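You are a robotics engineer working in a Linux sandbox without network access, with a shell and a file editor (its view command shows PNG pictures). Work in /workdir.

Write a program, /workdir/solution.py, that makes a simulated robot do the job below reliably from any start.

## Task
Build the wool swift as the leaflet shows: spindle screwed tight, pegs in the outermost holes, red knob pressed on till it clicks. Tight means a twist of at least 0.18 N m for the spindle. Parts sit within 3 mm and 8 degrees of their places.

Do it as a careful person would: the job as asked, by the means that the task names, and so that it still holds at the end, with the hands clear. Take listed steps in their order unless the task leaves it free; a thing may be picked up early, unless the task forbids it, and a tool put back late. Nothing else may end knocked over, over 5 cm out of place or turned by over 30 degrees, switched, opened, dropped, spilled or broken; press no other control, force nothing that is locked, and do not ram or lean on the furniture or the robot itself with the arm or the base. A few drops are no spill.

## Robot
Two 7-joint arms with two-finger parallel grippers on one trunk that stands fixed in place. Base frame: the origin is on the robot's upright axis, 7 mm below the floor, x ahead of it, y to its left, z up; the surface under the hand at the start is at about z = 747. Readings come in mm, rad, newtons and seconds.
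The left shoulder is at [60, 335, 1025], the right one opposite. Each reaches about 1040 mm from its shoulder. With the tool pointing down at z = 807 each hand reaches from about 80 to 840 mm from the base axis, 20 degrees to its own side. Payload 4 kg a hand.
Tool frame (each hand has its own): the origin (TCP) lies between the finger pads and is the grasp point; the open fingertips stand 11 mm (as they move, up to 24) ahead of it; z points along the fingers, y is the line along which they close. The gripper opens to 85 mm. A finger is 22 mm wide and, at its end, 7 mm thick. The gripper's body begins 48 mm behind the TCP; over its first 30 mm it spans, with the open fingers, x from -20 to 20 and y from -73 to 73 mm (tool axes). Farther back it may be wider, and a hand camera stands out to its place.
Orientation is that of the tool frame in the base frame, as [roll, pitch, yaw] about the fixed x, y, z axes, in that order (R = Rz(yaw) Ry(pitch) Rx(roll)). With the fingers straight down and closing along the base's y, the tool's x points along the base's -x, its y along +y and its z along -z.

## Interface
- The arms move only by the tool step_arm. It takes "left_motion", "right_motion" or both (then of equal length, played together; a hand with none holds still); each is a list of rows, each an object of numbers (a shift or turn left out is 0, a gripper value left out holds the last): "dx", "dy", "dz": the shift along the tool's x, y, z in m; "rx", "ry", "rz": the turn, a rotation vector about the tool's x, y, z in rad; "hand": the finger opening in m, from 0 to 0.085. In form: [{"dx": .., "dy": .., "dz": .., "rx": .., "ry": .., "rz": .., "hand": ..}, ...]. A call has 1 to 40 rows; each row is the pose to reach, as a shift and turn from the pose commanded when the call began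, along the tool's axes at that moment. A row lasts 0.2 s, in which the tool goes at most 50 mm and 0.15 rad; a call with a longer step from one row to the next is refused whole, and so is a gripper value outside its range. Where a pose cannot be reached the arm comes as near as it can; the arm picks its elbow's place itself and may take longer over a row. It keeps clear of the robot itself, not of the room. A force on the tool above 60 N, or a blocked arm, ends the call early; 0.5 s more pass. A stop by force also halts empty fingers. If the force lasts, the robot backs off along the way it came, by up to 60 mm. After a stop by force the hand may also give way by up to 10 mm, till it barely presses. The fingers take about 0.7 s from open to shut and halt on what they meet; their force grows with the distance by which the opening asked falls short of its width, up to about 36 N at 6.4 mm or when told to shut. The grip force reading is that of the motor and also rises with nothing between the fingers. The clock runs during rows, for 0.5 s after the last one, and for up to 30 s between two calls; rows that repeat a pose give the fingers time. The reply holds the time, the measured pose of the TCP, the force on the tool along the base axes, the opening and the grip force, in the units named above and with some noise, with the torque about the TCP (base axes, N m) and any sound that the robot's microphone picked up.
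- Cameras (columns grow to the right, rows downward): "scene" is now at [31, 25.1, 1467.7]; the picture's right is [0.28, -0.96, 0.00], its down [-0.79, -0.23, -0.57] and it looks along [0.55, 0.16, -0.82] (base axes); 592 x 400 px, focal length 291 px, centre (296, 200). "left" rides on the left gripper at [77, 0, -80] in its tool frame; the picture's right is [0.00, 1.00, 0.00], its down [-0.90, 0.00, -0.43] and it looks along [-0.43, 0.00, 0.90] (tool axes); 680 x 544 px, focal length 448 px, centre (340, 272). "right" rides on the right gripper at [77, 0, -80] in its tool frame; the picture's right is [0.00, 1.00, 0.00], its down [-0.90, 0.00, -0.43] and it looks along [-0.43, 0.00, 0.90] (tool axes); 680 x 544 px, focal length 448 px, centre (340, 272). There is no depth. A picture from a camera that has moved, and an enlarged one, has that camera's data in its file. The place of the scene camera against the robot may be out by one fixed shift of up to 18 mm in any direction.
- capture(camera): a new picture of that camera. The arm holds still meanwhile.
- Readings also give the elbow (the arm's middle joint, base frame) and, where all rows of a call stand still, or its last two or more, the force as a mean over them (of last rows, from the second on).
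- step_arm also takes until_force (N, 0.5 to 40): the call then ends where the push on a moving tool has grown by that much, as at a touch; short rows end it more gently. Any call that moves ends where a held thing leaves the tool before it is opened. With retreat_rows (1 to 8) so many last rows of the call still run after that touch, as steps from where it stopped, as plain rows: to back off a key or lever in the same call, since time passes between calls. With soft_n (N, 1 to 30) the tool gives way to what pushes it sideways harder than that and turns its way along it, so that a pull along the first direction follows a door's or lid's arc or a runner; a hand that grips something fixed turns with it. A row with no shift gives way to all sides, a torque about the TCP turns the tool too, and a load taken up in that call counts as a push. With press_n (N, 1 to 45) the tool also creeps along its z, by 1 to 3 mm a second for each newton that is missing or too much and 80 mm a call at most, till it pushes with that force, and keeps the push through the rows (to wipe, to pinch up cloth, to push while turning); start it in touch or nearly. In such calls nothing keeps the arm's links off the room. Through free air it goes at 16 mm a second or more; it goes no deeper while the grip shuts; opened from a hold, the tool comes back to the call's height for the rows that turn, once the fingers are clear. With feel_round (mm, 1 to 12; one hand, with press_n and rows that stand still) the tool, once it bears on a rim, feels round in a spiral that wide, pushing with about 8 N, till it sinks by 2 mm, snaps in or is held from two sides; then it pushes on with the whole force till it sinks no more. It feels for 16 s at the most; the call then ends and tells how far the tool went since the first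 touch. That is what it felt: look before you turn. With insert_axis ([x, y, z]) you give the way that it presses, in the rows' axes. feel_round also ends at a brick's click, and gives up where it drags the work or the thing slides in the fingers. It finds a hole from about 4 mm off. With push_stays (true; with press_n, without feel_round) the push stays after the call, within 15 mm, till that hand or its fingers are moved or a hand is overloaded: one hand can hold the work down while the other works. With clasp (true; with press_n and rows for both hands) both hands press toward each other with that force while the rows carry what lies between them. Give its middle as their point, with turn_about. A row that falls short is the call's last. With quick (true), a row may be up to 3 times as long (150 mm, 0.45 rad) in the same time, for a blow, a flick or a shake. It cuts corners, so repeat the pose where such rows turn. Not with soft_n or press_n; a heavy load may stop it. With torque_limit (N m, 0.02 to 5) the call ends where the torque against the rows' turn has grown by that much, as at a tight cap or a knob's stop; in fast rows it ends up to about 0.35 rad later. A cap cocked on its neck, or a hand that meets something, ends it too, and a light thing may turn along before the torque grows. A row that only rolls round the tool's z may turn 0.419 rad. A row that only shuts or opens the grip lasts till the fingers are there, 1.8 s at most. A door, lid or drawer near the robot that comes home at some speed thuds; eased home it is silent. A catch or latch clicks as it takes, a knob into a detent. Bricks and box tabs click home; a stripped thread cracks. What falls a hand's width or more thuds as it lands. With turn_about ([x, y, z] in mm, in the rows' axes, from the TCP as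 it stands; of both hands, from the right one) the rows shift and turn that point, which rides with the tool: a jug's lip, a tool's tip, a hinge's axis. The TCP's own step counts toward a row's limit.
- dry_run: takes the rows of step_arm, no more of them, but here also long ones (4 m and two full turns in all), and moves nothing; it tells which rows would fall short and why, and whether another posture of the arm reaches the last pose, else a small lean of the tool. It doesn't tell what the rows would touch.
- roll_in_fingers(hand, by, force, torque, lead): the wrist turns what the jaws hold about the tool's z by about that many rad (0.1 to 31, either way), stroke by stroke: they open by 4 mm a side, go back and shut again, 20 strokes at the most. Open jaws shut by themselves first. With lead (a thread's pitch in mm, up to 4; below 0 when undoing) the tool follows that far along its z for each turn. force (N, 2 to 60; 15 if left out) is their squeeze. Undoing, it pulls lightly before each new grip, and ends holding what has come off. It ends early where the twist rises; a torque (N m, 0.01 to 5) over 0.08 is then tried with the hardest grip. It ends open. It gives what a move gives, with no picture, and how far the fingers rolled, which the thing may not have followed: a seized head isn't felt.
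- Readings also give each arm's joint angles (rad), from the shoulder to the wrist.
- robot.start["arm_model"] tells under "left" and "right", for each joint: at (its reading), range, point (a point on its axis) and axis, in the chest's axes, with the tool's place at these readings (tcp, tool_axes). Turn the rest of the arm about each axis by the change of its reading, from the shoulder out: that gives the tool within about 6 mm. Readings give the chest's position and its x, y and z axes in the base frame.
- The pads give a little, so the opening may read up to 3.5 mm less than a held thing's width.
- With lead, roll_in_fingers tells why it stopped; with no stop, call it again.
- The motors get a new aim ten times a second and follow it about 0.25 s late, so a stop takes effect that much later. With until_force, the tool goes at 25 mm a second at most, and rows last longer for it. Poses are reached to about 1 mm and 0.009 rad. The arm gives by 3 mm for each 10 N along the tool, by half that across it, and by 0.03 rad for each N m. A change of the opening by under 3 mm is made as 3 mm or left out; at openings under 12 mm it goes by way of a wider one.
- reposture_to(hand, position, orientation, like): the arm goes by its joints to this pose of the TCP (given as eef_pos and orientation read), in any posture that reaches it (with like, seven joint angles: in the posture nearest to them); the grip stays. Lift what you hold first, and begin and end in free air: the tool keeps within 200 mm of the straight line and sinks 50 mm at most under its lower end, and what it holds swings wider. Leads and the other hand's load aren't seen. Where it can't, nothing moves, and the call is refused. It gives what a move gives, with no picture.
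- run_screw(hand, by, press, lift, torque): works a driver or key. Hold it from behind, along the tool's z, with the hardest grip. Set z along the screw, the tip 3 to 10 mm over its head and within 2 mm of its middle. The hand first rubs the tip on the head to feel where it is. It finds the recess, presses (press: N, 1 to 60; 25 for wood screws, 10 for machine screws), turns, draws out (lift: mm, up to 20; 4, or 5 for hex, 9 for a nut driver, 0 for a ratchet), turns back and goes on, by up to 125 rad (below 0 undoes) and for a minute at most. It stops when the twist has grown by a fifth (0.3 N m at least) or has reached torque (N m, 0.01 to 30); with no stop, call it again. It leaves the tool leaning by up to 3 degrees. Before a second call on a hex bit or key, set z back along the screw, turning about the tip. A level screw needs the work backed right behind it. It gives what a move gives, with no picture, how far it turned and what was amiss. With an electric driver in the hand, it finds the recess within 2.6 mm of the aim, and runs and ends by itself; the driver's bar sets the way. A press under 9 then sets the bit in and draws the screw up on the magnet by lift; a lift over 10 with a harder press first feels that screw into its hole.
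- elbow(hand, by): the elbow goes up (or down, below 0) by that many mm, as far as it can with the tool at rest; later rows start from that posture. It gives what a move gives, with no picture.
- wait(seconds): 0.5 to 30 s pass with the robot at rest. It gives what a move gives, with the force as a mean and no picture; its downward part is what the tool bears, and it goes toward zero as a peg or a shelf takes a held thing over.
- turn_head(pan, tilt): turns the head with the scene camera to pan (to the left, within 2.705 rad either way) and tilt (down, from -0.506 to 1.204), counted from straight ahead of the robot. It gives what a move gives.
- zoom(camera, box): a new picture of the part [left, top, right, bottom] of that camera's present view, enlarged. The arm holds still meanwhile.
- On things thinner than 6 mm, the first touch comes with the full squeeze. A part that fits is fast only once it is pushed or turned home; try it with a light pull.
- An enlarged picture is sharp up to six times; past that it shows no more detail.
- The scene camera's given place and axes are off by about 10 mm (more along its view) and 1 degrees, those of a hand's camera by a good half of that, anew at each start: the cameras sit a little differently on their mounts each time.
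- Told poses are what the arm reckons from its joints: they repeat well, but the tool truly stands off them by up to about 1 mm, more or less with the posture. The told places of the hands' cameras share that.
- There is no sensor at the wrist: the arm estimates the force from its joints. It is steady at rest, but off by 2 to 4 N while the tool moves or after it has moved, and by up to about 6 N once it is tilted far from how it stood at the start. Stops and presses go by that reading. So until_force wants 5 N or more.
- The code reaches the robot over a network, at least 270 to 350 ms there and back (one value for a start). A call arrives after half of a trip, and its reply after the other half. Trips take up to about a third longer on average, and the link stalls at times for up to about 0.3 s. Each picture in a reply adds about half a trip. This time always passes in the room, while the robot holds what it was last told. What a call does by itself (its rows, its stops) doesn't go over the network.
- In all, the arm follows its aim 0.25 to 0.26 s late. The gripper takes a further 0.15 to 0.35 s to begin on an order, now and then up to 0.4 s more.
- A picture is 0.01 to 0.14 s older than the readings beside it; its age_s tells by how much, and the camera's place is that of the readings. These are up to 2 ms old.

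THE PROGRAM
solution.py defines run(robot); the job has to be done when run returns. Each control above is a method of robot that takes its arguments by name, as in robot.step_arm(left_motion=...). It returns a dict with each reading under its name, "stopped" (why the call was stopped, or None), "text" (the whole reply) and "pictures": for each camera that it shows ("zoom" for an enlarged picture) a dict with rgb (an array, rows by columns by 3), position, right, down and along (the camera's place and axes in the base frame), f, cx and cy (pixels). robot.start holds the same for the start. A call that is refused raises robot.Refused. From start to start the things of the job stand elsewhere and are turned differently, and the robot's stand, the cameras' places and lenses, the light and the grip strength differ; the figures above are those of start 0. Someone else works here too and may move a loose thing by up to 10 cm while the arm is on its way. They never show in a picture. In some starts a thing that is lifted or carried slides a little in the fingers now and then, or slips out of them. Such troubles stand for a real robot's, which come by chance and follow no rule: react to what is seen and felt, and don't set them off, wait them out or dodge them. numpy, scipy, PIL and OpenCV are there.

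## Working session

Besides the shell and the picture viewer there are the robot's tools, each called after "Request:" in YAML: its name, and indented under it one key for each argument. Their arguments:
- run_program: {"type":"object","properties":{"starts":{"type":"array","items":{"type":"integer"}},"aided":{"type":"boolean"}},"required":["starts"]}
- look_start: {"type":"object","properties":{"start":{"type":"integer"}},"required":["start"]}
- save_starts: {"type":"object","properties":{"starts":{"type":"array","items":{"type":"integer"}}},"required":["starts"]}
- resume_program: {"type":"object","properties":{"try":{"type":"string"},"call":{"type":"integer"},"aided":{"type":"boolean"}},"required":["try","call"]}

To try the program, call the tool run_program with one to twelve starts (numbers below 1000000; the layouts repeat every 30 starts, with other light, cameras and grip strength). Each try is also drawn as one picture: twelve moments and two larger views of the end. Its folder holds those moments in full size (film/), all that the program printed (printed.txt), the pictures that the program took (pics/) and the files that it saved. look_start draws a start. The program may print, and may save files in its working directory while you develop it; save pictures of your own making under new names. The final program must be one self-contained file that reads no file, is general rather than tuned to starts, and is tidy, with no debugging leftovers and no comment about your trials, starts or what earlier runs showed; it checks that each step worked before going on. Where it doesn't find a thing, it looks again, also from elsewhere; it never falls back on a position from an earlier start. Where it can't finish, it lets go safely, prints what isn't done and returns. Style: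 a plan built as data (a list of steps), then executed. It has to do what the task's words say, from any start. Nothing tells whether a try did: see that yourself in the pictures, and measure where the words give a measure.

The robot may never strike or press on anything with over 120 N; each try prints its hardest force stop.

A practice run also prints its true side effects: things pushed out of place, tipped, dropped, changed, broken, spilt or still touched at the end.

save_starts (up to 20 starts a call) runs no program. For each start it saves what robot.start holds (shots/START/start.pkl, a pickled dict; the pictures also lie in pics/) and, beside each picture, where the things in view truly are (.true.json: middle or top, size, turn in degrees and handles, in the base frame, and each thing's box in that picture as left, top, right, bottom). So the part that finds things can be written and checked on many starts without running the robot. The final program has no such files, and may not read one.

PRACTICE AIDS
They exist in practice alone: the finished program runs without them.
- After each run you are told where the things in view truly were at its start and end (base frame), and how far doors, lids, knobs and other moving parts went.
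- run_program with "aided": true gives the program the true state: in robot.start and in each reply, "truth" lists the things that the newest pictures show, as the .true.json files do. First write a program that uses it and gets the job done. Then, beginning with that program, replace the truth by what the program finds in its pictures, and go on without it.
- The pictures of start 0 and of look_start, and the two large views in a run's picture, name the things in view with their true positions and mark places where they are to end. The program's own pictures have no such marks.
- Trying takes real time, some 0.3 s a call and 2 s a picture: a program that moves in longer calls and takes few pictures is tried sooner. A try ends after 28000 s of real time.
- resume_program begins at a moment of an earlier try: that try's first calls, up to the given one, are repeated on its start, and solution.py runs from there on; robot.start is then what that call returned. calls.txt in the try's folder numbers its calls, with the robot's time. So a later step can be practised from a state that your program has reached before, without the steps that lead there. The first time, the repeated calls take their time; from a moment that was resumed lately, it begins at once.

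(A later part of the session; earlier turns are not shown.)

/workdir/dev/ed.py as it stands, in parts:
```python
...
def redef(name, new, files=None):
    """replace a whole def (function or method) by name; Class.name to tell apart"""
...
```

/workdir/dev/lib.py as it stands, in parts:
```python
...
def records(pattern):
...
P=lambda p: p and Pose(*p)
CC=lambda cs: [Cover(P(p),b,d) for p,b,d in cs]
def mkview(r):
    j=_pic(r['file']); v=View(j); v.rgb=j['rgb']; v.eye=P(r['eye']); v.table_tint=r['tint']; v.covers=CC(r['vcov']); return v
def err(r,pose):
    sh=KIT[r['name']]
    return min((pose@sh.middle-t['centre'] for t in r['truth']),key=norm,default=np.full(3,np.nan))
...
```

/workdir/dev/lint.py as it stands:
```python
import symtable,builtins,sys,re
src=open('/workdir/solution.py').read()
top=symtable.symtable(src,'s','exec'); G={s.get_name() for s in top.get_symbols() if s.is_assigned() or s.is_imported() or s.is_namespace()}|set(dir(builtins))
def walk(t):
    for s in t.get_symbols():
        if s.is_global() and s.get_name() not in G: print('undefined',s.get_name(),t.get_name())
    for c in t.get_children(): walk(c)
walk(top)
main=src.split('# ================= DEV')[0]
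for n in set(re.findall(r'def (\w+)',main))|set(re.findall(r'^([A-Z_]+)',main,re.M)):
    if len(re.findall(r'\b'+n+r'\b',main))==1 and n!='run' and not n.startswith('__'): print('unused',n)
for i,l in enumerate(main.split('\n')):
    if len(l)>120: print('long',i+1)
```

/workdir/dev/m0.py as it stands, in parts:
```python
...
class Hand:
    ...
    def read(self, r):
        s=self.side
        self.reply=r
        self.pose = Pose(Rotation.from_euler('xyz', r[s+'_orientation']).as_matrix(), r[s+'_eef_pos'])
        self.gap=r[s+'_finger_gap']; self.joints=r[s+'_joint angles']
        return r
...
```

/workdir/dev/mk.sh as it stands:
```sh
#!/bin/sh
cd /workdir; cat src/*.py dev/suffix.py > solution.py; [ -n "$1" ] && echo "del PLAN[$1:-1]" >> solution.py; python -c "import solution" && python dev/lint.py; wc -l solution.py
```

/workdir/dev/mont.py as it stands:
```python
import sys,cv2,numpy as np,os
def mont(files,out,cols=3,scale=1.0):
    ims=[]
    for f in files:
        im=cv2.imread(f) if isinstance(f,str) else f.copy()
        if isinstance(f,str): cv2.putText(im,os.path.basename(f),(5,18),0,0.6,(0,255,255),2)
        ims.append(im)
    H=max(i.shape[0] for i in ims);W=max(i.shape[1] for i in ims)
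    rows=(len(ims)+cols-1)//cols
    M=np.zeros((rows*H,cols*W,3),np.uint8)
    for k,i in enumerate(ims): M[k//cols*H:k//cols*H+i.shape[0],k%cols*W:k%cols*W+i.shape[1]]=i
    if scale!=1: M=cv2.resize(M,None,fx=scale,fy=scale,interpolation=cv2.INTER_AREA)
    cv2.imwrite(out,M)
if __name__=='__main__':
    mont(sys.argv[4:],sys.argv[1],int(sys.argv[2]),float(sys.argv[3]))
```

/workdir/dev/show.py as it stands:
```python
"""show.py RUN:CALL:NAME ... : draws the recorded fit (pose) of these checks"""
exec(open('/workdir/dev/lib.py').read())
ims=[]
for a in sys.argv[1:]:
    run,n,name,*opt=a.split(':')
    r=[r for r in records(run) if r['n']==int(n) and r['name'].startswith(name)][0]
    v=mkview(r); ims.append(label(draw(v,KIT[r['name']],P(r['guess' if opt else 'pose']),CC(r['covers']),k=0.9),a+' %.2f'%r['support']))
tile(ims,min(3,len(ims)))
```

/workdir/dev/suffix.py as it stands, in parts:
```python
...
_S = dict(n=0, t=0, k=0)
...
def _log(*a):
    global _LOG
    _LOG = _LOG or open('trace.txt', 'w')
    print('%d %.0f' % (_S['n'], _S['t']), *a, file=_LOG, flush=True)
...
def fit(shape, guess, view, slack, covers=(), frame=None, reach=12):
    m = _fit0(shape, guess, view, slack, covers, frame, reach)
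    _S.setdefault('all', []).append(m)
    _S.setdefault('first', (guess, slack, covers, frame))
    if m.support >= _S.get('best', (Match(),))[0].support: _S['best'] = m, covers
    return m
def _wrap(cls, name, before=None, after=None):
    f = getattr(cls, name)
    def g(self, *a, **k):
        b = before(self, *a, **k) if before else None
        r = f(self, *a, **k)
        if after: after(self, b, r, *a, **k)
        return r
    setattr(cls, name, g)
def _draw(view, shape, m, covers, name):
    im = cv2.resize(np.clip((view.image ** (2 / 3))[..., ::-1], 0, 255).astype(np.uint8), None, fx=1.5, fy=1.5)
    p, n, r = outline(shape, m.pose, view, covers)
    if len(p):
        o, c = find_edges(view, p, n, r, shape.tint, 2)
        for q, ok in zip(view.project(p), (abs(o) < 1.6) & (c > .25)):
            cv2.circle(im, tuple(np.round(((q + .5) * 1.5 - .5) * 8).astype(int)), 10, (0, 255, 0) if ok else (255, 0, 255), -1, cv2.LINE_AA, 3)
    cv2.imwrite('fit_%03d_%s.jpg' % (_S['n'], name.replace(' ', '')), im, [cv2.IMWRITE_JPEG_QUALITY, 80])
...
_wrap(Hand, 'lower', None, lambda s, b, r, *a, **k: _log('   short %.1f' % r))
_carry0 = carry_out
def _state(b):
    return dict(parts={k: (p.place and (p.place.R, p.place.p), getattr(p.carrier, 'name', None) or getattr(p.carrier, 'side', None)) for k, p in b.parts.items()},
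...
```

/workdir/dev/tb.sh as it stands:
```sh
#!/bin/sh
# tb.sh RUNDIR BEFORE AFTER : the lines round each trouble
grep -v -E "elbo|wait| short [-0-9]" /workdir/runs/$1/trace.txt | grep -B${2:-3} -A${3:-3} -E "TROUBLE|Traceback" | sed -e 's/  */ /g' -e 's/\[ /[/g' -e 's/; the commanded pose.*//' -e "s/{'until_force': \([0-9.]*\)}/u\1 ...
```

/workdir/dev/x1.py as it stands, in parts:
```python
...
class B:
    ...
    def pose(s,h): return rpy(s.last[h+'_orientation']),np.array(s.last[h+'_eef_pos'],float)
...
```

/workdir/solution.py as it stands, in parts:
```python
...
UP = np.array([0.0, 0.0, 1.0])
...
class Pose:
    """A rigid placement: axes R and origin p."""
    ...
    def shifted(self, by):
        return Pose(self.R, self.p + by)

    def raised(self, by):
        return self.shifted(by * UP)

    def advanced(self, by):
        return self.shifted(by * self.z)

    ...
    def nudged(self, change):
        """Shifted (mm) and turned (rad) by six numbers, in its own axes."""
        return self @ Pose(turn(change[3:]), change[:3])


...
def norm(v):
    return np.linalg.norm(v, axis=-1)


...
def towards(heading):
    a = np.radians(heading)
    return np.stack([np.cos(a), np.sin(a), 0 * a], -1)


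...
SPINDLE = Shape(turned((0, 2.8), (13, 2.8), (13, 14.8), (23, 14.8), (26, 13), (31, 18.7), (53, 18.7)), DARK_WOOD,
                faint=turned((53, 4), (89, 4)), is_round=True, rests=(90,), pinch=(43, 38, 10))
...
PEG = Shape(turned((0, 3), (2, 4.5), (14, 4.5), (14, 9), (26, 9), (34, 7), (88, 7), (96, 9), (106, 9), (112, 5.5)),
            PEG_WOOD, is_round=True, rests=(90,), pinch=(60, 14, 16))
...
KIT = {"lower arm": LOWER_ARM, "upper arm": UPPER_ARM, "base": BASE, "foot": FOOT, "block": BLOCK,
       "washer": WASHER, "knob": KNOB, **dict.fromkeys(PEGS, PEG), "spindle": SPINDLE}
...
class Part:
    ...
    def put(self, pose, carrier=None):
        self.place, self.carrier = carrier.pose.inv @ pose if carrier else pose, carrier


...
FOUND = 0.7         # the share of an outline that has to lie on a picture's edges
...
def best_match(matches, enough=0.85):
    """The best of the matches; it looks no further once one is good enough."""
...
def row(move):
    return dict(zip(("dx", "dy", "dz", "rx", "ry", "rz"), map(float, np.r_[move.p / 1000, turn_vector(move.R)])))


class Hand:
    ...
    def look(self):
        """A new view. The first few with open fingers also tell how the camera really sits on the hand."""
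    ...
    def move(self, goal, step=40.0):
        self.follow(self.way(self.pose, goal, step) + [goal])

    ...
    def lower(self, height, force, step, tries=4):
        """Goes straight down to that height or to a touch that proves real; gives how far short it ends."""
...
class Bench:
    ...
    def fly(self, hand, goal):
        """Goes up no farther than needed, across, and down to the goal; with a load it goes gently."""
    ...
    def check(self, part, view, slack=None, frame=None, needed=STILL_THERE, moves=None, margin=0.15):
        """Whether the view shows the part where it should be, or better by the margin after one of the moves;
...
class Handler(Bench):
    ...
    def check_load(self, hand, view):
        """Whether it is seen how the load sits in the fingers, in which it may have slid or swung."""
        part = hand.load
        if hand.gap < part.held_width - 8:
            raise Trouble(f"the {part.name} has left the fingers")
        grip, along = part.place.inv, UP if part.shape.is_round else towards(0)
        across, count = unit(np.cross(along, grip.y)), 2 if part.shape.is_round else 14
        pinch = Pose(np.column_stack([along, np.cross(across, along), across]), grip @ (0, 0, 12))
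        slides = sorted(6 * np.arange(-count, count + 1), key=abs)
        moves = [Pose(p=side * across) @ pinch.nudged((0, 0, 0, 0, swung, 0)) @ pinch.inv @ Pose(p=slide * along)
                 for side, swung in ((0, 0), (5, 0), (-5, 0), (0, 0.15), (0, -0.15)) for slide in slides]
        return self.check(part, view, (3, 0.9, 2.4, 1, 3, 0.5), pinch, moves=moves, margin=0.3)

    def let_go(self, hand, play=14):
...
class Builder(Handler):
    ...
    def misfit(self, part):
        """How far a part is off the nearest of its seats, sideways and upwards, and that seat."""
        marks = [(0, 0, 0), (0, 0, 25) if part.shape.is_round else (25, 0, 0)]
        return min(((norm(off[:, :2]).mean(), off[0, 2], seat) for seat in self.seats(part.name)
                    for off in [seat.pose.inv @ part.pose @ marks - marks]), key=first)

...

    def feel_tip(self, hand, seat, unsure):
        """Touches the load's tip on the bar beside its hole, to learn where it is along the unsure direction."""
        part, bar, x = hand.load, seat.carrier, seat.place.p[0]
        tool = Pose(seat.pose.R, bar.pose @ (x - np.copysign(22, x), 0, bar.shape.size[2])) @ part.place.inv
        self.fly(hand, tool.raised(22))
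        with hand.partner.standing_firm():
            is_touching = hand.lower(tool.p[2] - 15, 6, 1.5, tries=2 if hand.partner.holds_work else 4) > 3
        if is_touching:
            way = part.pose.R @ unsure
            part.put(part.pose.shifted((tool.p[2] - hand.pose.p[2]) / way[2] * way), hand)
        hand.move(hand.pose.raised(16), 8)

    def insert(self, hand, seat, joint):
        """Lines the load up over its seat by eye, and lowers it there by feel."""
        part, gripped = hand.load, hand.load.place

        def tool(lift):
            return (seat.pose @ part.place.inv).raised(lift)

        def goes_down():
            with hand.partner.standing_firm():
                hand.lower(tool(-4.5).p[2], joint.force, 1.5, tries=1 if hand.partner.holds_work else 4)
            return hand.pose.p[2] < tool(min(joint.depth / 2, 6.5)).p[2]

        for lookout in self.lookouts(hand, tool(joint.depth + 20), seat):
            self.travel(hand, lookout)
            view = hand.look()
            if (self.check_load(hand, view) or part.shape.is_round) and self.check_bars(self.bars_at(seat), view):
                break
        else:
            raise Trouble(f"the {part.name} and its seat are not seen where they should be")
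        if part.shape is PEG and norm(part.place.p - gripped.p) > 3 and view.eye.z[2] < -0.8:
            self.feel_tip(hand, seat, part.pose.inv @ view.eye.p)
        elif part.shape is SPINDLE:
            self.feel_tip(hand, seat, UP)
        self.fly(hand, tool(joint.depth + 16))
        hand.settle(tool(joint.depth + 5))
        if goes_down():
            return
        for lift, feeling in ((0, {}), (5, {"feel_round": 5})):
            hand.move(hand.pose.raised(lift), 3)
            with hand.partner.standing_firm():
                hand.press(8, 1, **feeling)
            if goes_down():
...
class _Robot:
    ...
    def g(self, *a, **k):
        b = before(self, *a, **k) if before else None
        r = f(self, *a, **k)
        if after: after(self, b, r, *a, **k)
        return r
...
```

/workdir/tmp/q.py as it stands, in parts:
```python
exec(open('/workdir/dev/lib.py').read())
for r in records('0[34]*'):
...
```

```bash
cd /workdir && cat > tmp/e.py <<'E'
import sys; sys.path.insert(0,'/workdir/dev'); from ed import *
sub('''        return self.check(part, view, (3, 0.9, 2.4, 1, 3, 0.5), pinch, moves=moves, margin=0.3)
''','''        before = part.pose
        is_seen = self.check(part, view, (3, 0.9, 2.4, 1, 3, 0.5), pinch, moves=moves, margin=0.3)
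        slid = (before.inv @ part.pose).p[2]
        if part.shape is PEG and abs(slid) > 3:
            # Seen nearly end on, a slide along its length looks much like one across, and is far likelier.
            match = fit(PEG, before.advanced(slid), [view], (6, 0.4, 0.4, 0.4, 0.4, 0.2), self.covers(part), pinch)
            part.put(match.pose if match.support > 0.65 else part.pose, hand)
        return is_seen
''')
redef('feel_tip','''
    def feel_tip(self, hand, seat):
        """Touches the load's tip on the bar beside its hole, to learn how far it has slid along its length."""
        part, bar = hand.load, seat.carrier
        tool = Pose(seat.pose.R, bar.pose @ (-22, 0, bar.shape.size[2])) @ part.place.inv
        self.fly(hand, tool.raised(22))
        if hand.lower(tool.p[2] - 15, 6, 1.5) > 3:
            part.put(part.pose.advanced(tool.p[2] - hand.pose.p[2]), hand)
        hand.move(hand.pose.raised(16), 8)

    def sag(self, seat, view):
        """How far an arm is seen to have given way at this seat."""
        arm, covers = seat.carrier, self.covers(seat.carrier)
        dipped = [arm.pose.nudged((0, 0, 0, 0, dip / seat.place.p[0], 0)) for dip in (0, 6, 12, 18)]
        match = best_match((fit(arm.shape, pose, [view], (1, 1, 1, 1, 1, 1), covers) for pose in dipped), enough=1)
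        return (seat.pose.p - match.pose @ seat.place.p)[2] if match.support > FOUND else 0
''')
sub('''        part, gripped = hand.load, hand.load.place

        def tool(lift):''','''        part = hand.load

        def tool(lift):''')
sub('''            return hand.pose.p[2] < tool(min(joint.depth / 2, 6.5)).p[2]
''','''            sag = max(0, self.sag(seat, hand.look()) - 2) if part.shape is PEG else 0
            return hand.pose.p[2] + sag < tool(min(joint.depth / 2, 6.5)).p[2]
''')
sub('''        if part.shape is PEG and norm(part.place.p - gripped.p) > 3 and view.eye.z[2] < -0.8:
            self.feel_tip(hand, seat, part.pose.inv @ view.eye.p)
        elif part.shape is SPINDLE:
            self.feel_tip(hand, seat, UP)
''','''        if part.shape is SPINDLE:
            self.feel_tip(hand, seat)
''')
sub('''_carry0 = carry_out
''','''def _a_sag(s, b, r, seat, view):
    _log('  SAG %.1f' % r, ['%.2f' % m.support for m in _S['all']], 'hand %.1f' % s.misfit(s.right.load or s.left.load)[1], 'r %.0f' % norm((s.left.pose.p - s.base.pose.p)[:2]),
         [(t['name'][-3:], np.round(np.array(t['centre']) - seat.middle).tolist() if 'peg' in t['name'] else '', t['tilt']) for t in _S.get('truth', []) if 'arm' in t['name'] or 'peg' in t['name'] and norm(t['centre'] - seat.middle) < 40])
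    _draw(view, seat.carrier.shape, *_S['best'], 'sag')
_wrap(Builder, 'sag', lambda s, *a: (_S.update(all=[]), _S.pop('best', None)), _a_sag)
MISS = {}
def _a_load(s, b, r, hand, view):
    if hand.load.name in MISS:
        e = MISS.pop(hand.load.name) * towards(random.uniform(0, 360)); _log('FAULT miss', e); hand.load.put(hand.load.pose.shifted(e), hand)
_wrap(Handler, 'check_load', None, _a_load)
_carry0 = carry_out
''',['/workdir/dev/suffix.py'])
E
python tmp/e.py && sh dev/mk.sh && echo "MISS.update({'peg 2': 3.2, 'peg 3': 4.5, 'peg 4': 7})" >> solution.py; sh dev/tb.sh 043_start60 4 2 | head -40; sh dev/tb.sh 043_start62 5 6
```

```text
1919 solution.py
112 288 step l [440.6, 235.3, 769.0] F [1.3, 1.3, 1.4] g 30.1 u7.0 ["stopped in row 19 (left hand): touch
113 289 step l [440.5, 235.3, 769.0] F [-0.4, 0.9, 3.6] g 30.1 u7.0 ["stopped in row 4 (left hand): touch
113 289 inserted [440.5 235.3 769. ] h-89.8 t0.3 [0.1 0.1]
118 300 see base FAIL 0.61 [445.3 182.4 743.3] h0.2 t0.0 d [4.6 1.5 -0. ] [0. 0. -0.3] ERR [5.3 0.4 0.3]
118 300 TROUBLE the foot is not seen in its place
122 307 see spindle ok 0.97 [548.7 4.3 761. ] h100.9 t88.1 d [0.4 0.8 -0.5] [-0. 0. -0.4] ERR [1.3 -1.3 0.6]
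122 307 examine spindle [591.8 12.2 763.4] True [548.7 4.3 761. ] h100.9 t88.1 ERR [1.3 -1.3 0.6] yaw 101 tilt 90
--
242 720 step l [509.7, 572.2, 769.2] F [0.8, 0.9, -0.2] g 30.1 
243 722 picked left [509.2 572.5 799.7] h4.2 t0.2 twist -37/-23
243 722 insert lower arm
244 726 step l [505.7, 531.5, 861.2] F [1.9, 1.2, 0.7] g 0.0 ['heard: thud', 'stopped in row 8 (left hand): the held thing left the tool
244 726 TROUBLE the left hand was stopped: stopped in row 8 (left hand): the held thing left the tool
253 745 examine lower arm [540.4 535.2 763.4] True [542.2 556.8 743.5] h5.2 t0.2 ERR [1.2 -0.2 0.5] yaw 5 tilt 0
259 756 see block ok 1.00 [494.7 -171.9 743.4] h-119.2 t0.0 d [-0.2 0.8 -0. ] [0. 0. -0.] ERR [0.7 -0.9 -2.6]
--
270 776 pick lower arm
273 788 step l [566.6, 559.2, 809.3] F [0.0, 1.3, 0.5] g 0.0 
275 792 step l [566.6, 559.5, 782.8] F [0.9, 1.7, 2.7] g 0.0 u6 
276 799 step l [586.9, 603.8, 783.1] F [-1.2, -2.1, 7.1] g 0.0 {'press_n': 7} 
278 803 TROUBLE the lower arm could not be taken where it lay
285 817 examine lower arm [563.2 602.2 763.4] True [560.4 604.6 743.6] h-1.2 t0.2 ERR [1.5 0.7 0.6] yaw -1 tilt 0
290 828 see block ok 1.00 [494.7 -171.6 743.4] h-119.2 t0.0 d [0. 1. -0.] [0. 0. -0.] ERR [0.7 -0.6 -2.6]
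--
540 1397 inserted [284.8 25.3 883.7] h43.7 t4.3 [1.4 1.5]
542 1400 step r [285.1, 24.5, 958.2] F [0.4, -0.4, -0.1] g 28.5 ['heard: thud']
545 1405 see upper arm ok 0.51 [441.9 175.1 810.1] h-134.6 t0.3 d [1.2 -0.2 -0. ] [0.2 -0.2 1.8] ERR [-0.1 -1.9 0.1]
545 1405 see peg 4 FAIL 0.00 [294.5 25.5 818.7] h-91.3 t0.0 d [0. 0. 7.5] [0. -0. 0.] 
545 1405 TROUBLE the peg 4 is not seen in its place
555 1429 examine peg 4 [294.5 25.5 763.4] False ERR [-292.5 0.5 -0.8] yaw -46 tilt 0
557 1438 turn r [460.4, -510.3, 1015.8] F [-0.3, 0.1, 1.4] g 85.1 {'pan': 0.05, 'tilt': 0.9} 
155 389 step r [442.7, 41.3, 806.3] F [-1.7, -1.5, 0.4] g 38.1 u6 ["stopped in row 4 (right hand): touch
163 403 step r [463.8, 35.3, 797.8] F [-1.9, -1.3, 0.2] g 38.1 u6 ["stopped in row 12 (right hand): touch
164 405 step r [463.7, 35.2, 797.8] F [-2.0, -1.3, 0.0] g 38.1 u6 ["stopped in row 3 (right hand): touch
164 405 inserted [463.7 35.2 797.8] h134.7 t69.6 [0.7 0.1]
172 424 see foot FAIL 0.47 [453.2 43.2 740.2] h74.0 t0.0 d [-1.5 -1.9 -0.2] [0. 0. -0.4] ERR [-0.8 -1.8 1.2]
172 424 TROUBLE the foot is not where it was
180 440 see block ok 1.00 [516.6 -300.7 740.4] h-102.7 t0.0 d [0.1 1.4 -0. ] [0. 0. 0.] ERR [0.6 0.3 -1.6]
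180 440 examine block [516.5 -302.1 760.4] True [516.6 -300.7 740.4] h-102.7 t0.0 ERR [0.6 0.3 -1.6] yaw -103 tilt 0
183 445 see lower arm ok 0.98 [675.4 11.1 740.4] h86.5 t0.0 d [-0.3 0.2 0. ] [0. 0. 0.2] ERR [1.4 0.1 1.4]
183 445 examine lower arm [675.7 10.9 760.4] True [675.4 11.1 740.4] h86.5 t0.0 ERR [1.4 0.1 1.4] yaw 86 tilt 0
186 454 see upper arm ok 1.00 [696.9 311.4 740.4] h164.2 t0.0 d [0.2 0. -0. ] [0. 0. -0.2] ERR [0.9 -0.6 1.4]
186 454 examine upper arm [696.7 311.4 760.4] True [696.9 311.4 740.4] h164.2 t0.0 ERR [0.9 -0.6 1.4] yaw -16 tilt 180
```

```bash
cd /workdir && export OMP_NUM_THREADS=1 OPENBLAS_NUM_THREADS=1; grep -H -E "see (base|foot)  (ok|FAIL) 0\.[0-6]" runs/04[1-3]*/trace.txt | sed -e 's/  */ /g' -e 's/runs.//' -e 's/.trace.txt//' | cut -c1-170; python dev/show.py 043_start60:118:base:g 043_start62:172:foot 042_start37:196:base
```

```text
041_start30:240 596 see foot ok 0.67 [441.1 181.2 735.9] h-90.5 t0.0 d [ 0.7 0.2 -0.1] [0. 0. 0.2] ERR [ 1.1 -0.8 -0.1]
041_start30:288 860 see foot ok 0.57 [437.2 182. 735.9] h-90.7 t0.0 d [-1.6 -0.1 0. ] [0. 0. 0.1] ERR [-1.8 0. -0.1]
041_start30:301 887 see foot ok 0.67 [437. 181.6 735.9] h-90.9 t0.0 d [-0.2 0.1 -0. ] [ 0. 0. -0.1] ERR [-1. -0.4 -0.1]
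041_start31:265 709 see foot FAIL 0.32 [651.5 159.5 771.1] h178.4 t8.9 d [-6.5 -3.9 16.3] [-0. 0. 5.4] ERR [-12.1 -0.6 14.2]
041_start31:278 750 see foot FAIL 0.39 [663.2 158.9 772.9] h178.4 t8.9 d [ 5.2 -4.5 18.1] [-0. 0. 5.4] ERR [-0.4 -1.2 16. ]
041_start31:285 774 see foot FAIL 0.00 [652.8 170. 771.1] h173.0 t8.9 d [-5.2 6.7 16.3] [0. 0. 0.] ERR [-10.8 9.9 14.2]
041_start31:290 787 see foot FAIL 0.00 [652.8 170. 771.1] h173.0 t8.9 d [-5.2 6.7 16.3] [0. 0. 0.] ERR [-10.8 9.9 14.2]
041_start31:296 801 see foot FAIL 0.00 [652.8 170. 771.1] h173.0 t8.9 d [-5.2 6.7 16.3] [0. 0. 0.] ERR [-10.8 9.9 14.2]
041_start31:301 820 see foot FAIL 0.00 [652.8 170. 771.1] h173.0 t8.9 d [-5.2 6.7 16.3] [0. 0. 0.] ERR [-10.8 9.9 14.2]
041_start31:306 833 see foot FAIL 0.00 [652.8 170. 771.1] h173.0 t8.9 d [-5.2 6.7 16.3] [0. 0. 0.] ERR [-10.8 9.9 14.2]
041_start31:319 871 see foot FAIL 0.00 [652.8 170. 771.1] h173.0 t8.9 d [-5.2 6.7 16.3] [0. 0. 0.] ERR [-10.8 9.9 14.2]
041_start31:324 880 see foot FAIL 0.68 [661.4 152.7 772.9] h172.9 t8.9 d [ 3.4 -10.6 18.1] [ 0. 0. -0.2] ERR [-2.2 -7.4 16. ]
041_start31:329 899 see foot FAIL 0.42 [663.3 153.5 772.8] h173.0 t8.9 d [ 5.3 -9.8 18. ] [ 0. 0. -0.] ERR [-0.3 -6.6 16. ]
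041_start31:334 918 see foot FAIL 0.62 [661.7 160.4 772.9] h178.5 t8.9 d [ 3.7 -2.9 18.1] [-0. 0. 5.5] ERR [-1.9 0.4 16. ]
041_start31:339 935 see foot FAIL 0.53 [651.5 158.3 771.1] h176.8 t8.9 d [-6.5 -5. 16.2] [-0. 0. 3.8] ERR [-12.1 -1.8 14.2]
041_start31:346 956 see foot FAIL 0.00 [652.8 170. 771.1] h173.0 t8.9 d [-5.2 6.7 16.3] [0. 0. 0.] ERR [-10.8 9.9 14.2]
041_start31:351 971 see foot FAIL 0.32 [662.2 170.2 772.9] h178.0 t8.9 d [ 4.2 6.8 18.1] [-0. 0. 4.9] ERR [-1.5 10.1 16. ]
041_start31:379 1045 see foot FAIL 0.38 [663.3 158.9 772.9] h178.6 t8.9 d [ 5.3 -4.5 18.1] [-0. 0. 5.5] ERR [-0.3 -1.1 16. ]
041_start31:393 1089 see foot FAIL 0.31 [663.1 158.2 772.9] h178.4 t8.9 d [ 5.1 -5.2 18.1] [-0. 0. 5.3] ERR [-0.5 -1.8 16. ]
041_start31:400 1114 see foot FAIL 0.00 [652.8 170. 771.1] h173.0 t8.9 d [-5.2 6.7 16.3] [0. 0. 0.] ERR [-10.8 9.9 14.2]
041_start31:405 1130 see foot FAIL 0.00 [652.8 170. 771.1] h173.0 t8.9 d [-5.2 6.7 16.3] [0. 0. 0.] ERR [-10.8 9.9 14.2]
041_start31:410 1146 see foot FAIL 0.00 [652.8 170. 771.1] h173.0 t8.9 d [-5.2 6.7 16.3] [0. 0. 0.] ERR [-10.8 9.9 14.2]
041_start31:414 1154 see foot FAIL 0.00 [652.8 170. 771.1] h173.0 t8.9 d [-5.2 6.7 16.3] [0. 0. 0.] ERR [-10.8 9.9 14.2]
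041_start31:418 1166 see foot FAIL 0.00 [652.8 170. 771.1] h173.0 t8.9 d [-5.2 6.7 16.3] [0. 0. 0.] ERR [-10.8 9.9 14.2]
041_start31:424 1181 see foot FAIL 0.00 [652.8 170. 771.1] h173.0 t8.9 d [-5.2 6.7 16.3] [0. 0. 0.] ERR [-10.8 9.9 14.2]
041_start31:429 1192 see foot FAIL 0.55 [652.7 154.3 770.9] h171.3 t8.9 d [-5.3 -9.1 16.1] [ 0. 0. -1.7] ERR [-10.9 -5.9 14.1]
041_start31:433 1208 see foot FAIL 0.49 [661.6 160.9 772.9] h178.8 t8.9 d [ 3.6 -2.4 18.1] [-0. 0. 5.7] ERR [-2. 0.9 16. ]
041_start31:442 1232 see foot FAIL 0.47 [662. 160.3 772.9] h177.6 t8.9 d [ 4. -3. 18.1] [-0. 0. 4.5] ERR [-1.6 0.3 16. ]
041_start31:448 1254 see foot FAIL 0.36 [662.4 165.8 772. ] h179.1 t8.9 d [ 4.4 2.4 17.1] [-0. 0. 6.1] ERR [-1.2 5.8 15.1]
041_start31:454 1274 see foot FAIL 0.35 [662.1 170.6 772.9] h179.9 t8.9 d [ 4.1 7.2 18.1] [-0. 0. 6.9] ERR [-1.5 10.6 16. ]
041_start31:479 1326 see foot FAIL 0.44 [658.5 158.2 772. ] h176.7 t8.9 d [ 0.5 -5.2 17.2] [-0. 0. 3.7] ERR [-5.1 -1.9 15.1]
041_start31:495 1374 see foot FAIL 0.32 [651.6 158.7 771.1] h178.4 t8.9 d [-6.4 -4.7 16.2] [-0. 0. 5.4] ERR [-12. -1.4 14.2]
041_start31:501 1397 see foot FAIL 0.00 [652.8 170. 771.1] h173.0 t8.9 d [-5.2 6.7 16.3] [0. 0. 0.] ERR [-10.8 9.9 14.2]
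041_start31:506 1407 see foot FAIL 0.00 [652.8 170. 771.1] h173.0 t8.9 d [-5.2 6.7 16.3] [0. 0. 0.] ERR [-10.8 9.9 14.2]
041_start31:511 1420 see foot FAIL 0.00 [652.8 170. 771.1] h173.0 t8.9 d [-5.2 6.7 16.3] [0. 0. 0.] ERR [-10.8 9.9 14.2]
041_start31:517 1436 see foot FAIL 0.00 [652.8 170. 771.1] h173.0 t8.9 d [-5.2 6.7 16.3] [0. 0. 0.] ERR [-10.8 9.9 14.2]
041_start31:521 1447 see foot FAIL 0.00 [652.8 170. 771.1] h173.0 t8.9 d [-5.2 6.7 16.3] [0. 0. 0.] ERR [-10.8 9.9 14.2]
041_start31:527 1464 see foot FAIL 0.00 [652.8 170. 771.1] h173.0 t8.9 d [-5.2 6.7 16.3] [0. 0. 0.] ERR [-10.8 9.9 14.2]
041_start31:533 1475 see foot FAIL 0.00 [652.8 170. 771.1] h173.0 t8.9 d [-5.2 6.7 16.3] [0. 0. 0.] ERR [-10.8 9.9 14.2]
041_start31:541 1500 see foot FAIL 0.66 [652.9 153.3 771. ] h172.3 t8.9 d [ -5.1 -10. 16.1] [ 0. 0. -0.7] ERR [-10.7 -6.9 14.1]
041_start31:546 1518 see foot FAIL 0.50 [662.4 157.2 772.9] h176.2 t8.9 d [ 4.4 -6.1 18.1] [-0. 0. 3.1] ERR [-1.2 -2.9 16. ]
041_start31:550 1535 see foot FAIL 0.49 [662.1 160.4 772.9] h177.5 t8.9 d [ 4.1 -2.9 18.1] [-0. -0. 4.5] ERR [-1.5 0.4 16. ]
041_start31:557 1561 see foot FAIL 0.45 [662.3 168. 771.9] h179.7 t8.9 d [ 4.3 4.6 17.1] [-0. 0. 6.7] ERR [-1.3 8. 15. ]
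041_start31:563 1583 see foot FAIL 0.30 [660.6 169.6 772. ] h177.0 t8.9 d [ 2.6 6.3 17.2] [-0. 0. 4.] ERR [-3. 9.6 15.1]
041_start31:585 1637 see foot FAIL 0.41 [663.1 158.9 772.9] h178.5 t8.9 d [ 5.1 -4.5 18.1] [-0. 0. 5.4] ERR [-0.5 -1.1 16. ]
041_start31:598 1678 see foot FAIL 0.31 [663.1 158.3 772.9] h178.4 t8.9 d [ 5.1 -5.1 18.1] [-0. 0. 5.3] ERR [-0.5 -1.7 16. ]
041_start31:606 1704 see foot FAIL 0.00 [652.8 170. 771.1] h173.0 t8.9 d [-5.2 6.7 16.3] [0. 0. 0.] ERR [-10.8 9.9 14.2]
041_start31:610 1714 see foot FAIL 0.00 [652.8 170. 771.1] h173.0 t8.9 d [-5.2 6.7 16.3] [0. 0. 0.] ERR [-10.8 9.9 14.2]
041_start31:615 1731 see foot FAIL 0.00 [652.8 170. 771.1] h173.0 t8.9 d [-5.2 6.7 16.3] [0. 0. 0.] ERR [-10.8 9.9 14.2]
041_start31:620 1745 see foot FAIL 0.00 [652.8 170. 771.1] h173.0 t8.9 d [-5.2 6.7 16.3] [0. 0. 0.] ERR [-10.8 9.9 14.2]
041_start31:624 1761 see foot FAIL 0.00 [652.8 170. 771.1] h173.0 t8.9 d [-5.2 6.7 16.3] [0. 0. 0.] ERR [-10.8 9.9 14.2]
041_start31:629 1773 see foot FAIL 0.00 [652.8 170. 771.1] h173.0 t8.9 d [-5.2 6.7 16.3] [0. 0. 0.] ERR [-10.8 9.9 14.2]
041_start31:636 1794 see foot FAIL 0.67 [652.7 154.1 771. ] h173.7 t8.9 d [-5.3 -9.2 16.2] [-0. 0. 0.6] ERR [-10.9 -6. 14.1]
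041_start31:643 1815 see foot FAIL 0.63 [662.6 158.7 772.9] h178.4 t8.9 d [ 4.6 -4.7 18.1] [-0. 0. 5.3] ERR [-1. -1.4 16. ]
041_start31:648 1833 see foot FAIL 0.31 [651.7 160.5 771.1] h179.0 t8.9 d [-6.3 -2.8 16.2] [-0. 0. 6.] ERR [-11.9 0.5 14.2]
041_start31:654 1854 see foot FAIL 0.18 [657.3 157.4 772. ] h172.8 t8.9 d [-0.7 -6. 17.2] [ 0. 0. -0.2] ERR [-6.3 -2.8 15.1]
041_start31:660 1871 see foot FAIL 0.28 [652.5 169.8 771.1] h175.6 t8.9 d [-5.5 6.5 16.3] [-0. -0. 2.5] ERR [-11.2 9.7 14.2]
041_start31:682 1930 see foot FAIL 0.44 [663.2 160.6 772.9] h177.6 t8.9 d [ 5.2 -2.8 18.1] [-0. 0. 4.5] ERR [-0.4 0.5 16. ]
041_start31:695 1970 see foot FAIL 0.43 [663.2 160.3 772.9] h177.4 t8.9 d [ 5.2 -3.1 18.1] [-0. 0. 4.4] ERR [-0.4 0.2 16. ]
041_start31:703 1998 see foot FAIL 0.00 [652.8 170. 771.1] h173.0 t8.9 d [-5.2 6.7 16.3] [0. 0. 0.] ERR [-10.8 9.9 14.2]
041_start31:710 2018 see foot FAIL 0.00 [652.8 170. 771.1] h173.0 t8.9 d [-5.2 6.7 16.3] [0. 0. 0.] ERR [-10.8 9.9 14.2]
041_start31:716 2036 see foot FAIL 0.00 [652.8 170. 771.1] h173.0 t8.9 d [-5.2 6.7 16.3] [0. 0. 0.] ERR [-10.8 9.9 14.2]
041_start31:722 2048 see foot FAIL 0.00 [652.8 170. 771.1] h173.0 t8.9 d [-5.2 6.7 16.3] [0. 0. 0.] ERR [-10.8 9.9 14.2]
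041_start31:728 2067 see foot FAIL 0.00 [652.8 170. 771.1] h173.0 t8.9 d [-5.2 6.7 16.3] [0. 0. 0.] ERR [-10.8 9.9 14.2]
041_start31:733 2076 see foot FAIL 0.00 [652.8 170. 771.1] h173.0 t8.9 d [-5.2 6.7 16.3] [0. 0. 0.] ERR [-10.8 9.9 14.2]
041_start31:737 2087 see foot FAIL 0.42 [662.9 152.9 772.9] h170.9 t8.9 d [ 4.9 -10.5 18.1] [ 0. 0. -2.2] ERR [-0.7 -7.4 16. ]
041_start32:145 329 see foot ok 0.66 [550. 480.6 742.4] h134.7 t0.0 d [-0. 0.3 -0. ] [ 0. 0. -0.] ERR [ 1. -0.4 0.4]
041_start32:178 399 see foot ok 0.69 [541.2 405.2 747.1] h143.2 t2.2 d [-0.8 -0.6 0. ] [-0. 0. -0.2] ERR [ 0.9 0.3 -3.9]
041_start32:213 496 see base ok 0.65 [455.3 45.8 742.4] h75.2 t0.0 d [-0.5 0.3 0.2] [0. 0. 0.1] ERR [-0.7 -0.2 0.4]
041_start32:287 823 see base ok 0.67 [457.2 46.6 742.4] h74.6 t0.0 d [ 0.1 -0.1 0.1] [ 0. 0. -0.6] ERR [ 1.2 -1.4 0.4]
041_start33:202 614 see base ok 0.63 [514.5 -14.1 747.4] h-17.0 t0.0 d [-0.3 -1.6 0. ] [0. 0. 0.2] ERR [ 0.5 -0.1 1.4]
041_start35:286 847 see foot ok 0.64 [471.5 27.9 745.8] h74.6 t0.0 d [-0.1 -0.1 -0. ] [ 0. 0. -0.6] ERR [ 0.5 -1.1 -0.2]
041_start35:298 875 see foot ok 0.60 [472.6 29.8 745.6] h74.4 t0.0 d [-0.1 0.1 -0. ] [0. 0. 0.2] ERR [ 1.6 0.8 -0.4]
041_start36:152 364 see foot ok 0.65 [455. 45.4 747.4] h134.8 t0.0 d [ 0.2 0.8 -0.1] [ 0. 0. -0.1] ERR [-0. 1.4 0.4]
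041_start39:87 200 see base FAIL 0.22 [ 560.4 -203.4 742.6] h2.5 t0.0 d [-1.1 18.5 0. ] [ 0. 0. -0.7] 
041_start42:122 295 see foot FAIL 0.00 [492.4 315.2 747.7] h176.4 t0.0 d [-6.4 -5.6 0. ] [ 0. 0. -0.] 
041_start42:138 346 see foot FAIL 0.00 [492.4 315.2 747.7] h176.4 t0.0 d [-6.4 -5.6 0. ] [ 0. 0. -0.] 
041_start42:147 380 see foot FAIL 0.65 [429.3 301.8 750.8] h176.5 t0.8 d [ 1.8 1.8 -0. ] [-0. 0. -0.] ERR [ 1.4 -0.3 3.8]
041_start42:173 446 see foot ok 0.69 [436.4 301.3 751.1] h176.5 t1.2 d [ 9. 0.8 -0.1] [ 0. 0. -0.3] ERR [ 8.5 -0.8 4.1]
041_start42:195 491 see base ok 0.62 [380.3 166. 747.7] h136.0 t0.0 d [-0.1 0.4 0. ] [0. 0. 0.2] ERR [1.3 2. 0.7]
041_start42:228 580 see base ok 0.45 [379.2 164. 747.7] h136.9 t0.0 d [-0.1 -0. 0. ] [0. 0. 1.4] ERR [0.2 0. 0.7]
041_start42:275 681 see base ok 0.54 [377.8 162.4 747.7] h135.6 t0.0 d [-1.7 -1.6 0. ] [0. 0. 0.3] ERR [-1.2 -1.6 0.7]
041_start42:366 881 see base ok 0.53 [377.9 161.9 747.7] h135.7 t0.0 d [-1. -1.4 0. ] [ 0. 0. -0.1] ERR [-1.1 -2.1 0.7]
041_start42:405 970 see base ok 0.51 [379.5 163.6 747.7] h136.7 t0.0 d [ 0. -0.2 0. ] [0. 0. 1.4] ERR [ 0.5 -0.4 0.7]
041_start42:452 1088 see base FAIL 0.00 [371. 163.4 747.7] h136.7 t0.0 d [-8.5 -0.3 0. ] [ 0. 0. -0.] ERR [-8. -0.6 0.7]
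041_start42:457 1098 see base FAIL 0.00 [371. 163.4 747.7] h136.7 t0.0 d [-8.5 -0.3 0. ] [ 0. 0. -0.] ERR [-8. -0.6 0.7]
041_start42:463 1112 see base FAIL 0.00 [371. 163.4 747.7] h136.7 t0.0 d [-8.5 -0.3 0. ] [ 0. 0. -0.] ERR [-8. -0.6 0.7]
041_start42:471 1131 see base FAIL 0.00 [371. 163.4 747.7] h136.7 t0.0 d [-8.5 -0.3 0. ] [ 0. 0. -0.] ERR [-8. -0.6 0.7]
041_start42:476 1141 see base FAIL 0.00 [371. 163.4 747.7] h136.7 t0.0 d [-8.5 -0.3 0. ] [ 0. 0. -0.] ERR [-8. -0.6 0.7]
041_start42:482 1157 see base FAIL 0.00 [371. 163.4 747.7] h136.7 t0.0 d [-8.5 -0.3 0. ] [ 0. 0. -0.] ERR [-8. -0.6 0.7]
041_start42:500 1202 see base ok 0.55 [377.7 161.9 747.7] h135.6 t0.0 d [-1.4 -1.7 0.1] [0. 0. 0.1] ERR [-1.3 -2.1 0.7]
041_start42:544 1296 see base ok 0.56 [377.6 161.7 747.7] h135.5 t0.0 d [-1.5 -1.8 0. ] [0. 0. 0.3] ERR [-1.4 -2.3 0.7]
041_start42:588 1397 see base ok 0.56 [377.6 161.9 747.7] h135.5 t0.0 d [-1.2 -1.6 0. ] [0. 0. 0.2] ERR [-1.4 -2.1 0.7]
041_start43:108 256 see base ok 0.52 [438.3 89.8 743.4] h44.6 t0.0 d [-0.6 0.3 -0. ] [ 0. 0. -0.2] ERR [-1.7 -0.2 1.4]
041_start43:142 342 see foot ok 0.63 [439.2 90.1 743.4] h135.0 t0.0 d [-0.4 -0.7 -0. ] [ 0. 0. -0.3] ERR [-0.8 0.1 1.4]
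041_start43:172 540 see foot ok 0.56 [439.9 89.7 743.4] h134.2 t0.0 d [ 0.1 0.3 -0.1] [0. 0. 0.9] ERR [-0.1 -0.3 1.4]
041_start46:138 313 see foot FAIL 0.69 [529.7 59.4 746.4] h-149.9 t0.6 d [-0. 0. 2.1] [ 0.3 -0.6 0.5] ERR [-0.4 0.3 2.4]
041_start46:162 363 see base FAIL 0.60 [531. 54.2 744.5] h-60.0 t0.0 d [ 1. -5.3 0.2] [0. 0. 0.3] ERR [ 1. -5.8 0.5]
042_start31:232 690 see foot ok 0.64 [546.3 77.8 733.1] h105.8 t0.0 d [-0.8 0.1 -0. ] [0. 0. 1.3] ERR [-0.7 1.8 0.1]
042_start34:153 369 see base ok 0.56 [473.2 31.5 749.3] h-28.4 t0.0 d [0.5 1. 0.1] [0. 0. 1.2] ERR [1.2 1.5 0.3]
042_start34:153 369 see foot ok 0.59 [472.2 31.2 749.3] h60.8 t0.0 d [-1. -0.2 0. ] [ 0. 0. -1.] ERR [0.2 1.2 0.3]
042_start34:216 657 see base ok 0.62 [471.5 30.8 749.2] h-31.8 t0.0 d [-0.4 -0.5 -0. ] [ 0. 0. -2.2] ERR [ 0.5 -0.2 0.2]
042_start37:265 778 see base ok 0.53 [440.3 58.8 739.7] h163.6 t0.0 d [0.1 0.2 0. ] [ 0. 0. -1.] ERR [ 1.3 -0.2 -0.3]
042_start42:103 250 see foot ok 0.65 [497.8 321.3 747.6] h176.5 t0.0 d [-0. -2.1 -0. ] [ 0. 0. -0.3] ERR [0.8 0.3 0.6]
042_start42:124 298 see base ok 0.51 [378.7 165.2 747.6] h135.7 t0.0 d [-0.9 -0.8 0. ] [0. 0. 0.2] ERR [-1.3 0.2 0.6]
042_start46:114 260 see base FAIL 0.00 [585.9 198.7 744.6] h3.1 t0.0 d [5.7 6.3 0. ] [0. 0. 0.] 
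042_start46:228 683 see base ok 0.64 [531.6 60.2 744.6] h29.1 t0.0 d [-0.1 0.3 0. ] [ 0. 0. -1.3] ERR [0.6 0.2 0.6]
043_start60:118 300 see base FAIL 0.61 [445.3 182.4 743.3] h0.2 t0.0 d [ 4.6 1.5 -0. ] [ 0. 0. -0.3] ERR [5.3 0.4 0.3]
043_start60:173 417 see base ok 0.64 [440.6 181.8 743.4] h0.5 t0.0 d [0.8 1.4 0.1] [0. 0. 0.2] ERR [ 0.6 -0.2 0.4]
043_start60:173 417 see foot ok 0.66 [441. 181.8 743.3] h-88.8 t0.0 d [ 0.4 -0. -0. ] [0. 0. 0.7] ERR [ 0. -0.2 0.3]
043_start60:314 883 see foot FAIL 0.54 [438.9 176. 743.3] h-87.6 t0.0 d [-2. -4.5 -0.1] [0. 0. 2.1] ERR [-1.1 -5. 0.3]
043_start61:69 176 see foot ok 0.66 [680.5 94.8 744.7] h164.9 t0.0 d [-0.6 -0.7 0. ] [ 0. 0. -0.] ERR [ 1.5 -0.2 0.7]
043_start61:87 220 see base ok 0.61 [575.3 -30.2 744.7] h164.8 t0.0 d [-0.4 0.3 -0. ] [0. 0. 0.2] ERR [ 1.3 -0.2 0.7]
043_start61:127 316 see base ok 0.46 [530.8 73.5 744.7] h-165.0 t0.0 d [ 0. -0.5 0. ] [ 0. 0. -0.1] ERR [ 0.8 -1.5 0.7]
043_start61:191 482 see base ok 0.68 [530.6 75. 744.6] h-164.9 t0.0 d [ 0.2 0. -0.1] [ 0. 0. -0.1] ERR [0.6 0. 0.6]
043_start61:217 546 see base ok 0.66 [531.2 74.7 744.7] h-165.1 t0.0 d [ 0.3 -0.9 0.1] [ 0. 0. -0.2] ERR [ 0.2 -0.3 0.7]
043_start62:74 184 see foot ok 0.68 [449.9 121.8 740.4] h92.4 t0.0 d [-0.6 0.4 -0. ] [ 0. 0. -0.] ERR [-0.1 -0.2 1.4]
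043_start62:172 424 see foot FAIL 0.47 [453.2 43.2 740.2] h74.0 t0.0 d [-1.5 -1.9 -0.2] [ 0. 0. -0.4] ERR [-0.8 -1.8 1.2]
043_start63:241 715 see base ok 0.52 [515.8 -13.8 743.2] h-17.1 t0.0 d [0.1 0. 0. ] [0. 0. 0.2] ERR [-0.2 0.2 0.2]
043_start65:103 239 see base ok 0.69 [468.8 30.1 748.6] h74.9 t0.0 d [-0.9 0. -0. ] [ 0. 0. -0.] ERR [-0.2 0.1 0.6]
043_start65:238 692 see base ok 0.58 [469.1 30.4 748.7] h74.8 t0.0 d [-0.2 0.1 0. ] [0. 0. 0.2] ERR [ 0.1 -0.6 0.7]
043_start66:156 394 see base ok 0.57 [468.7 31.1 743.4] h60.6 t0.0 d [-0.7 0.4 0.4] [0. 0. 0.7] ERR [-0.3 0.1 1.4]
043_start66:156 394 see foot ok 0.66 [469. 32.4 743.2] h150.0 t0.0 d [ 0.3 1.3 -0.1] [ 0. 0. -0.7] ERR [-1. 1.4 1.2]
043_start66:252 756 see base ok 0.59 [468.2 30.7 743.4] h60.4 t0.0 d [-0.2 0.2 0. ] [0. 0. 0.1] ERR [ 0.2 -0.3 0.4]
043_start67:104 244 see base FAIL 0.00 [507.7 101.5 741. ] h134.1 t0.0 d [-8.5 0.1 0. ] [0. 0. 0.] 
043_start67:155 365 see base ok 0.53 [439.1 74.3 741. ] h165.7 t0.0 d [-0.3 -0.9 -0.1] [0. 0. 0.4] ERR [ 0.1 -0.7 1. ]
043_start67:253 742 see foot ok 0.66 [438.7 74. 741. ] h-104.7 t0.0 d [-1. 0.2 -0. ] [ 0. 0. -0.5] ERR [-0.3 -0. 1. ]
043_start67:265 769 see foot ok 0.53 [438.8 75.6 741. ] h-104.9 t0.0 d [-0.2 0.1 -0. ] [0. 0. 0.1] ERR [-0.2 1.6 1. ]
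043_start68:138 325 see foot ok 0.65 [454.6 -14. 738.1] h-44.6 t0.0 d [ 0.3 0.9 -0.1] [ 0. 0. -0.1] ERR [-0.4 -0. 0.1]
043_start68:187 580 see foot ok 0.65 [454.4 -14.9 738.2] h-44.2 t0.0 d [ 0.2 0.3 -0. ] [0. 0. 0.7] ERR [ 0.4 -0.9 0.2]
043_start70:133 330 see base ok 0.66 [379.1 179.3 742.5] h135.3 t0.0 d [-0.9 -0.5 -0. ] [0. 0. 0.1] ERR [ 0.1 0.3 -0.5]
043_start70:196 605 see base ok 0.67 [376.4 178. 742.4] h136.2 t0.0 d [ 0.7 0.4 -0. ] [ 0. 0. -0.2] ERR [-1.6 1. -0.6]
043_start71:136 304 see foot ok 0.69 [471.1 15.2 736.2] h-104.8 t0.0 d [ 0.8 -0.2 -0. ] [0. 0. 0.2] ERR [0.1 0.2 0.2]
```

View /workdir/tmp/m.png

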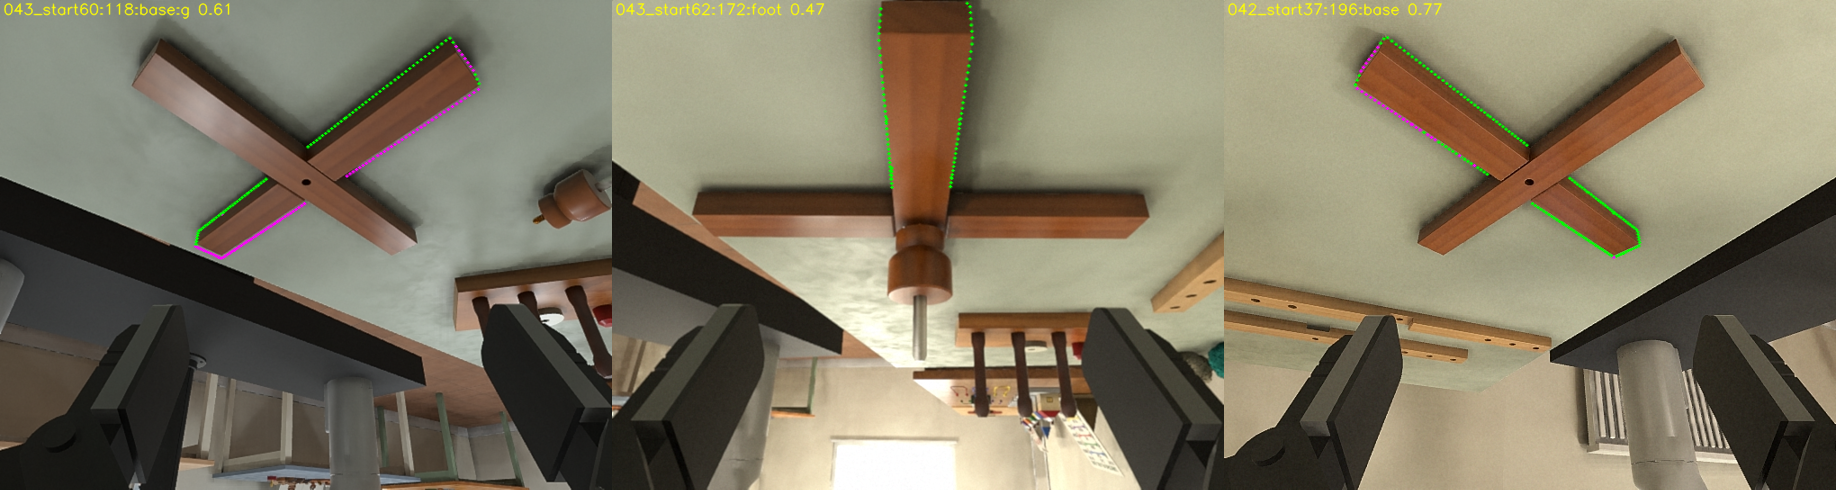

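```bash
cd /workdir && export OMP_NUM_THREADS=1 OPENBLAS_NUM_THREADS=1; cat > tmp/tint.py <<'E'
exec(open('/workdir/dev/lib.py').read())
V=[[[0.45,0.28,-0.65],[0.16,0.35,1.2]],[[0.40,0.24,-0.65],[0.16,0.35,1.2]],[[0.42,0.24,-0.6],[0.175,0.38,1.3]],[[0.38,0.2,-0.6],[0.15,0.4,1.4]]]
out=[]
for r in records('04[23]*'):
    if r['name'] in('base','foot') and r['truth'] and not r['held']:
        sh=KIT[r['name']]; g=P(r['guess'])
        if norm(err(r,g))>4: continue
        v=mkview(r); row=[]
        for t in V:
            sh.tint=np.array(t); m=fit(sh,g,[v],r['slack'],CC(r['covers']),P(r['frame']))
            bad=max(fit(sh,g@Pose(p=d),[v],np.array(r['slack'])*.05,CC(r['covers']),P(r['frame']),3).support for d in((0,6,0),(0,-6,0),(12,0,0),(-12,0,0)))
            row.append((m.support,norm(err(r,m.pose)[:2]),bad))
        out.append(row)
o=np.array(out); print(len(o))
for k,t in enumerate(V): print(t,'support',np.percentile(o[:,k,0],[0,1,3,10,25,50]),'err',np.percentile(o[:,k,1],[50,90,99,100]),'bad',np.percentile(o[:,k,2],[50,90,99,100]))
E
nohup python tmp/tint.py > tmp/tint.out 2>&1 &
tail -2 solution.py
```

```text
    _log('END cpu %.0f' % _tm.process_time())
MISS.update({'peg 2': 3.2, 'peg 3': 4.5, 'peg 4': 7})
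```

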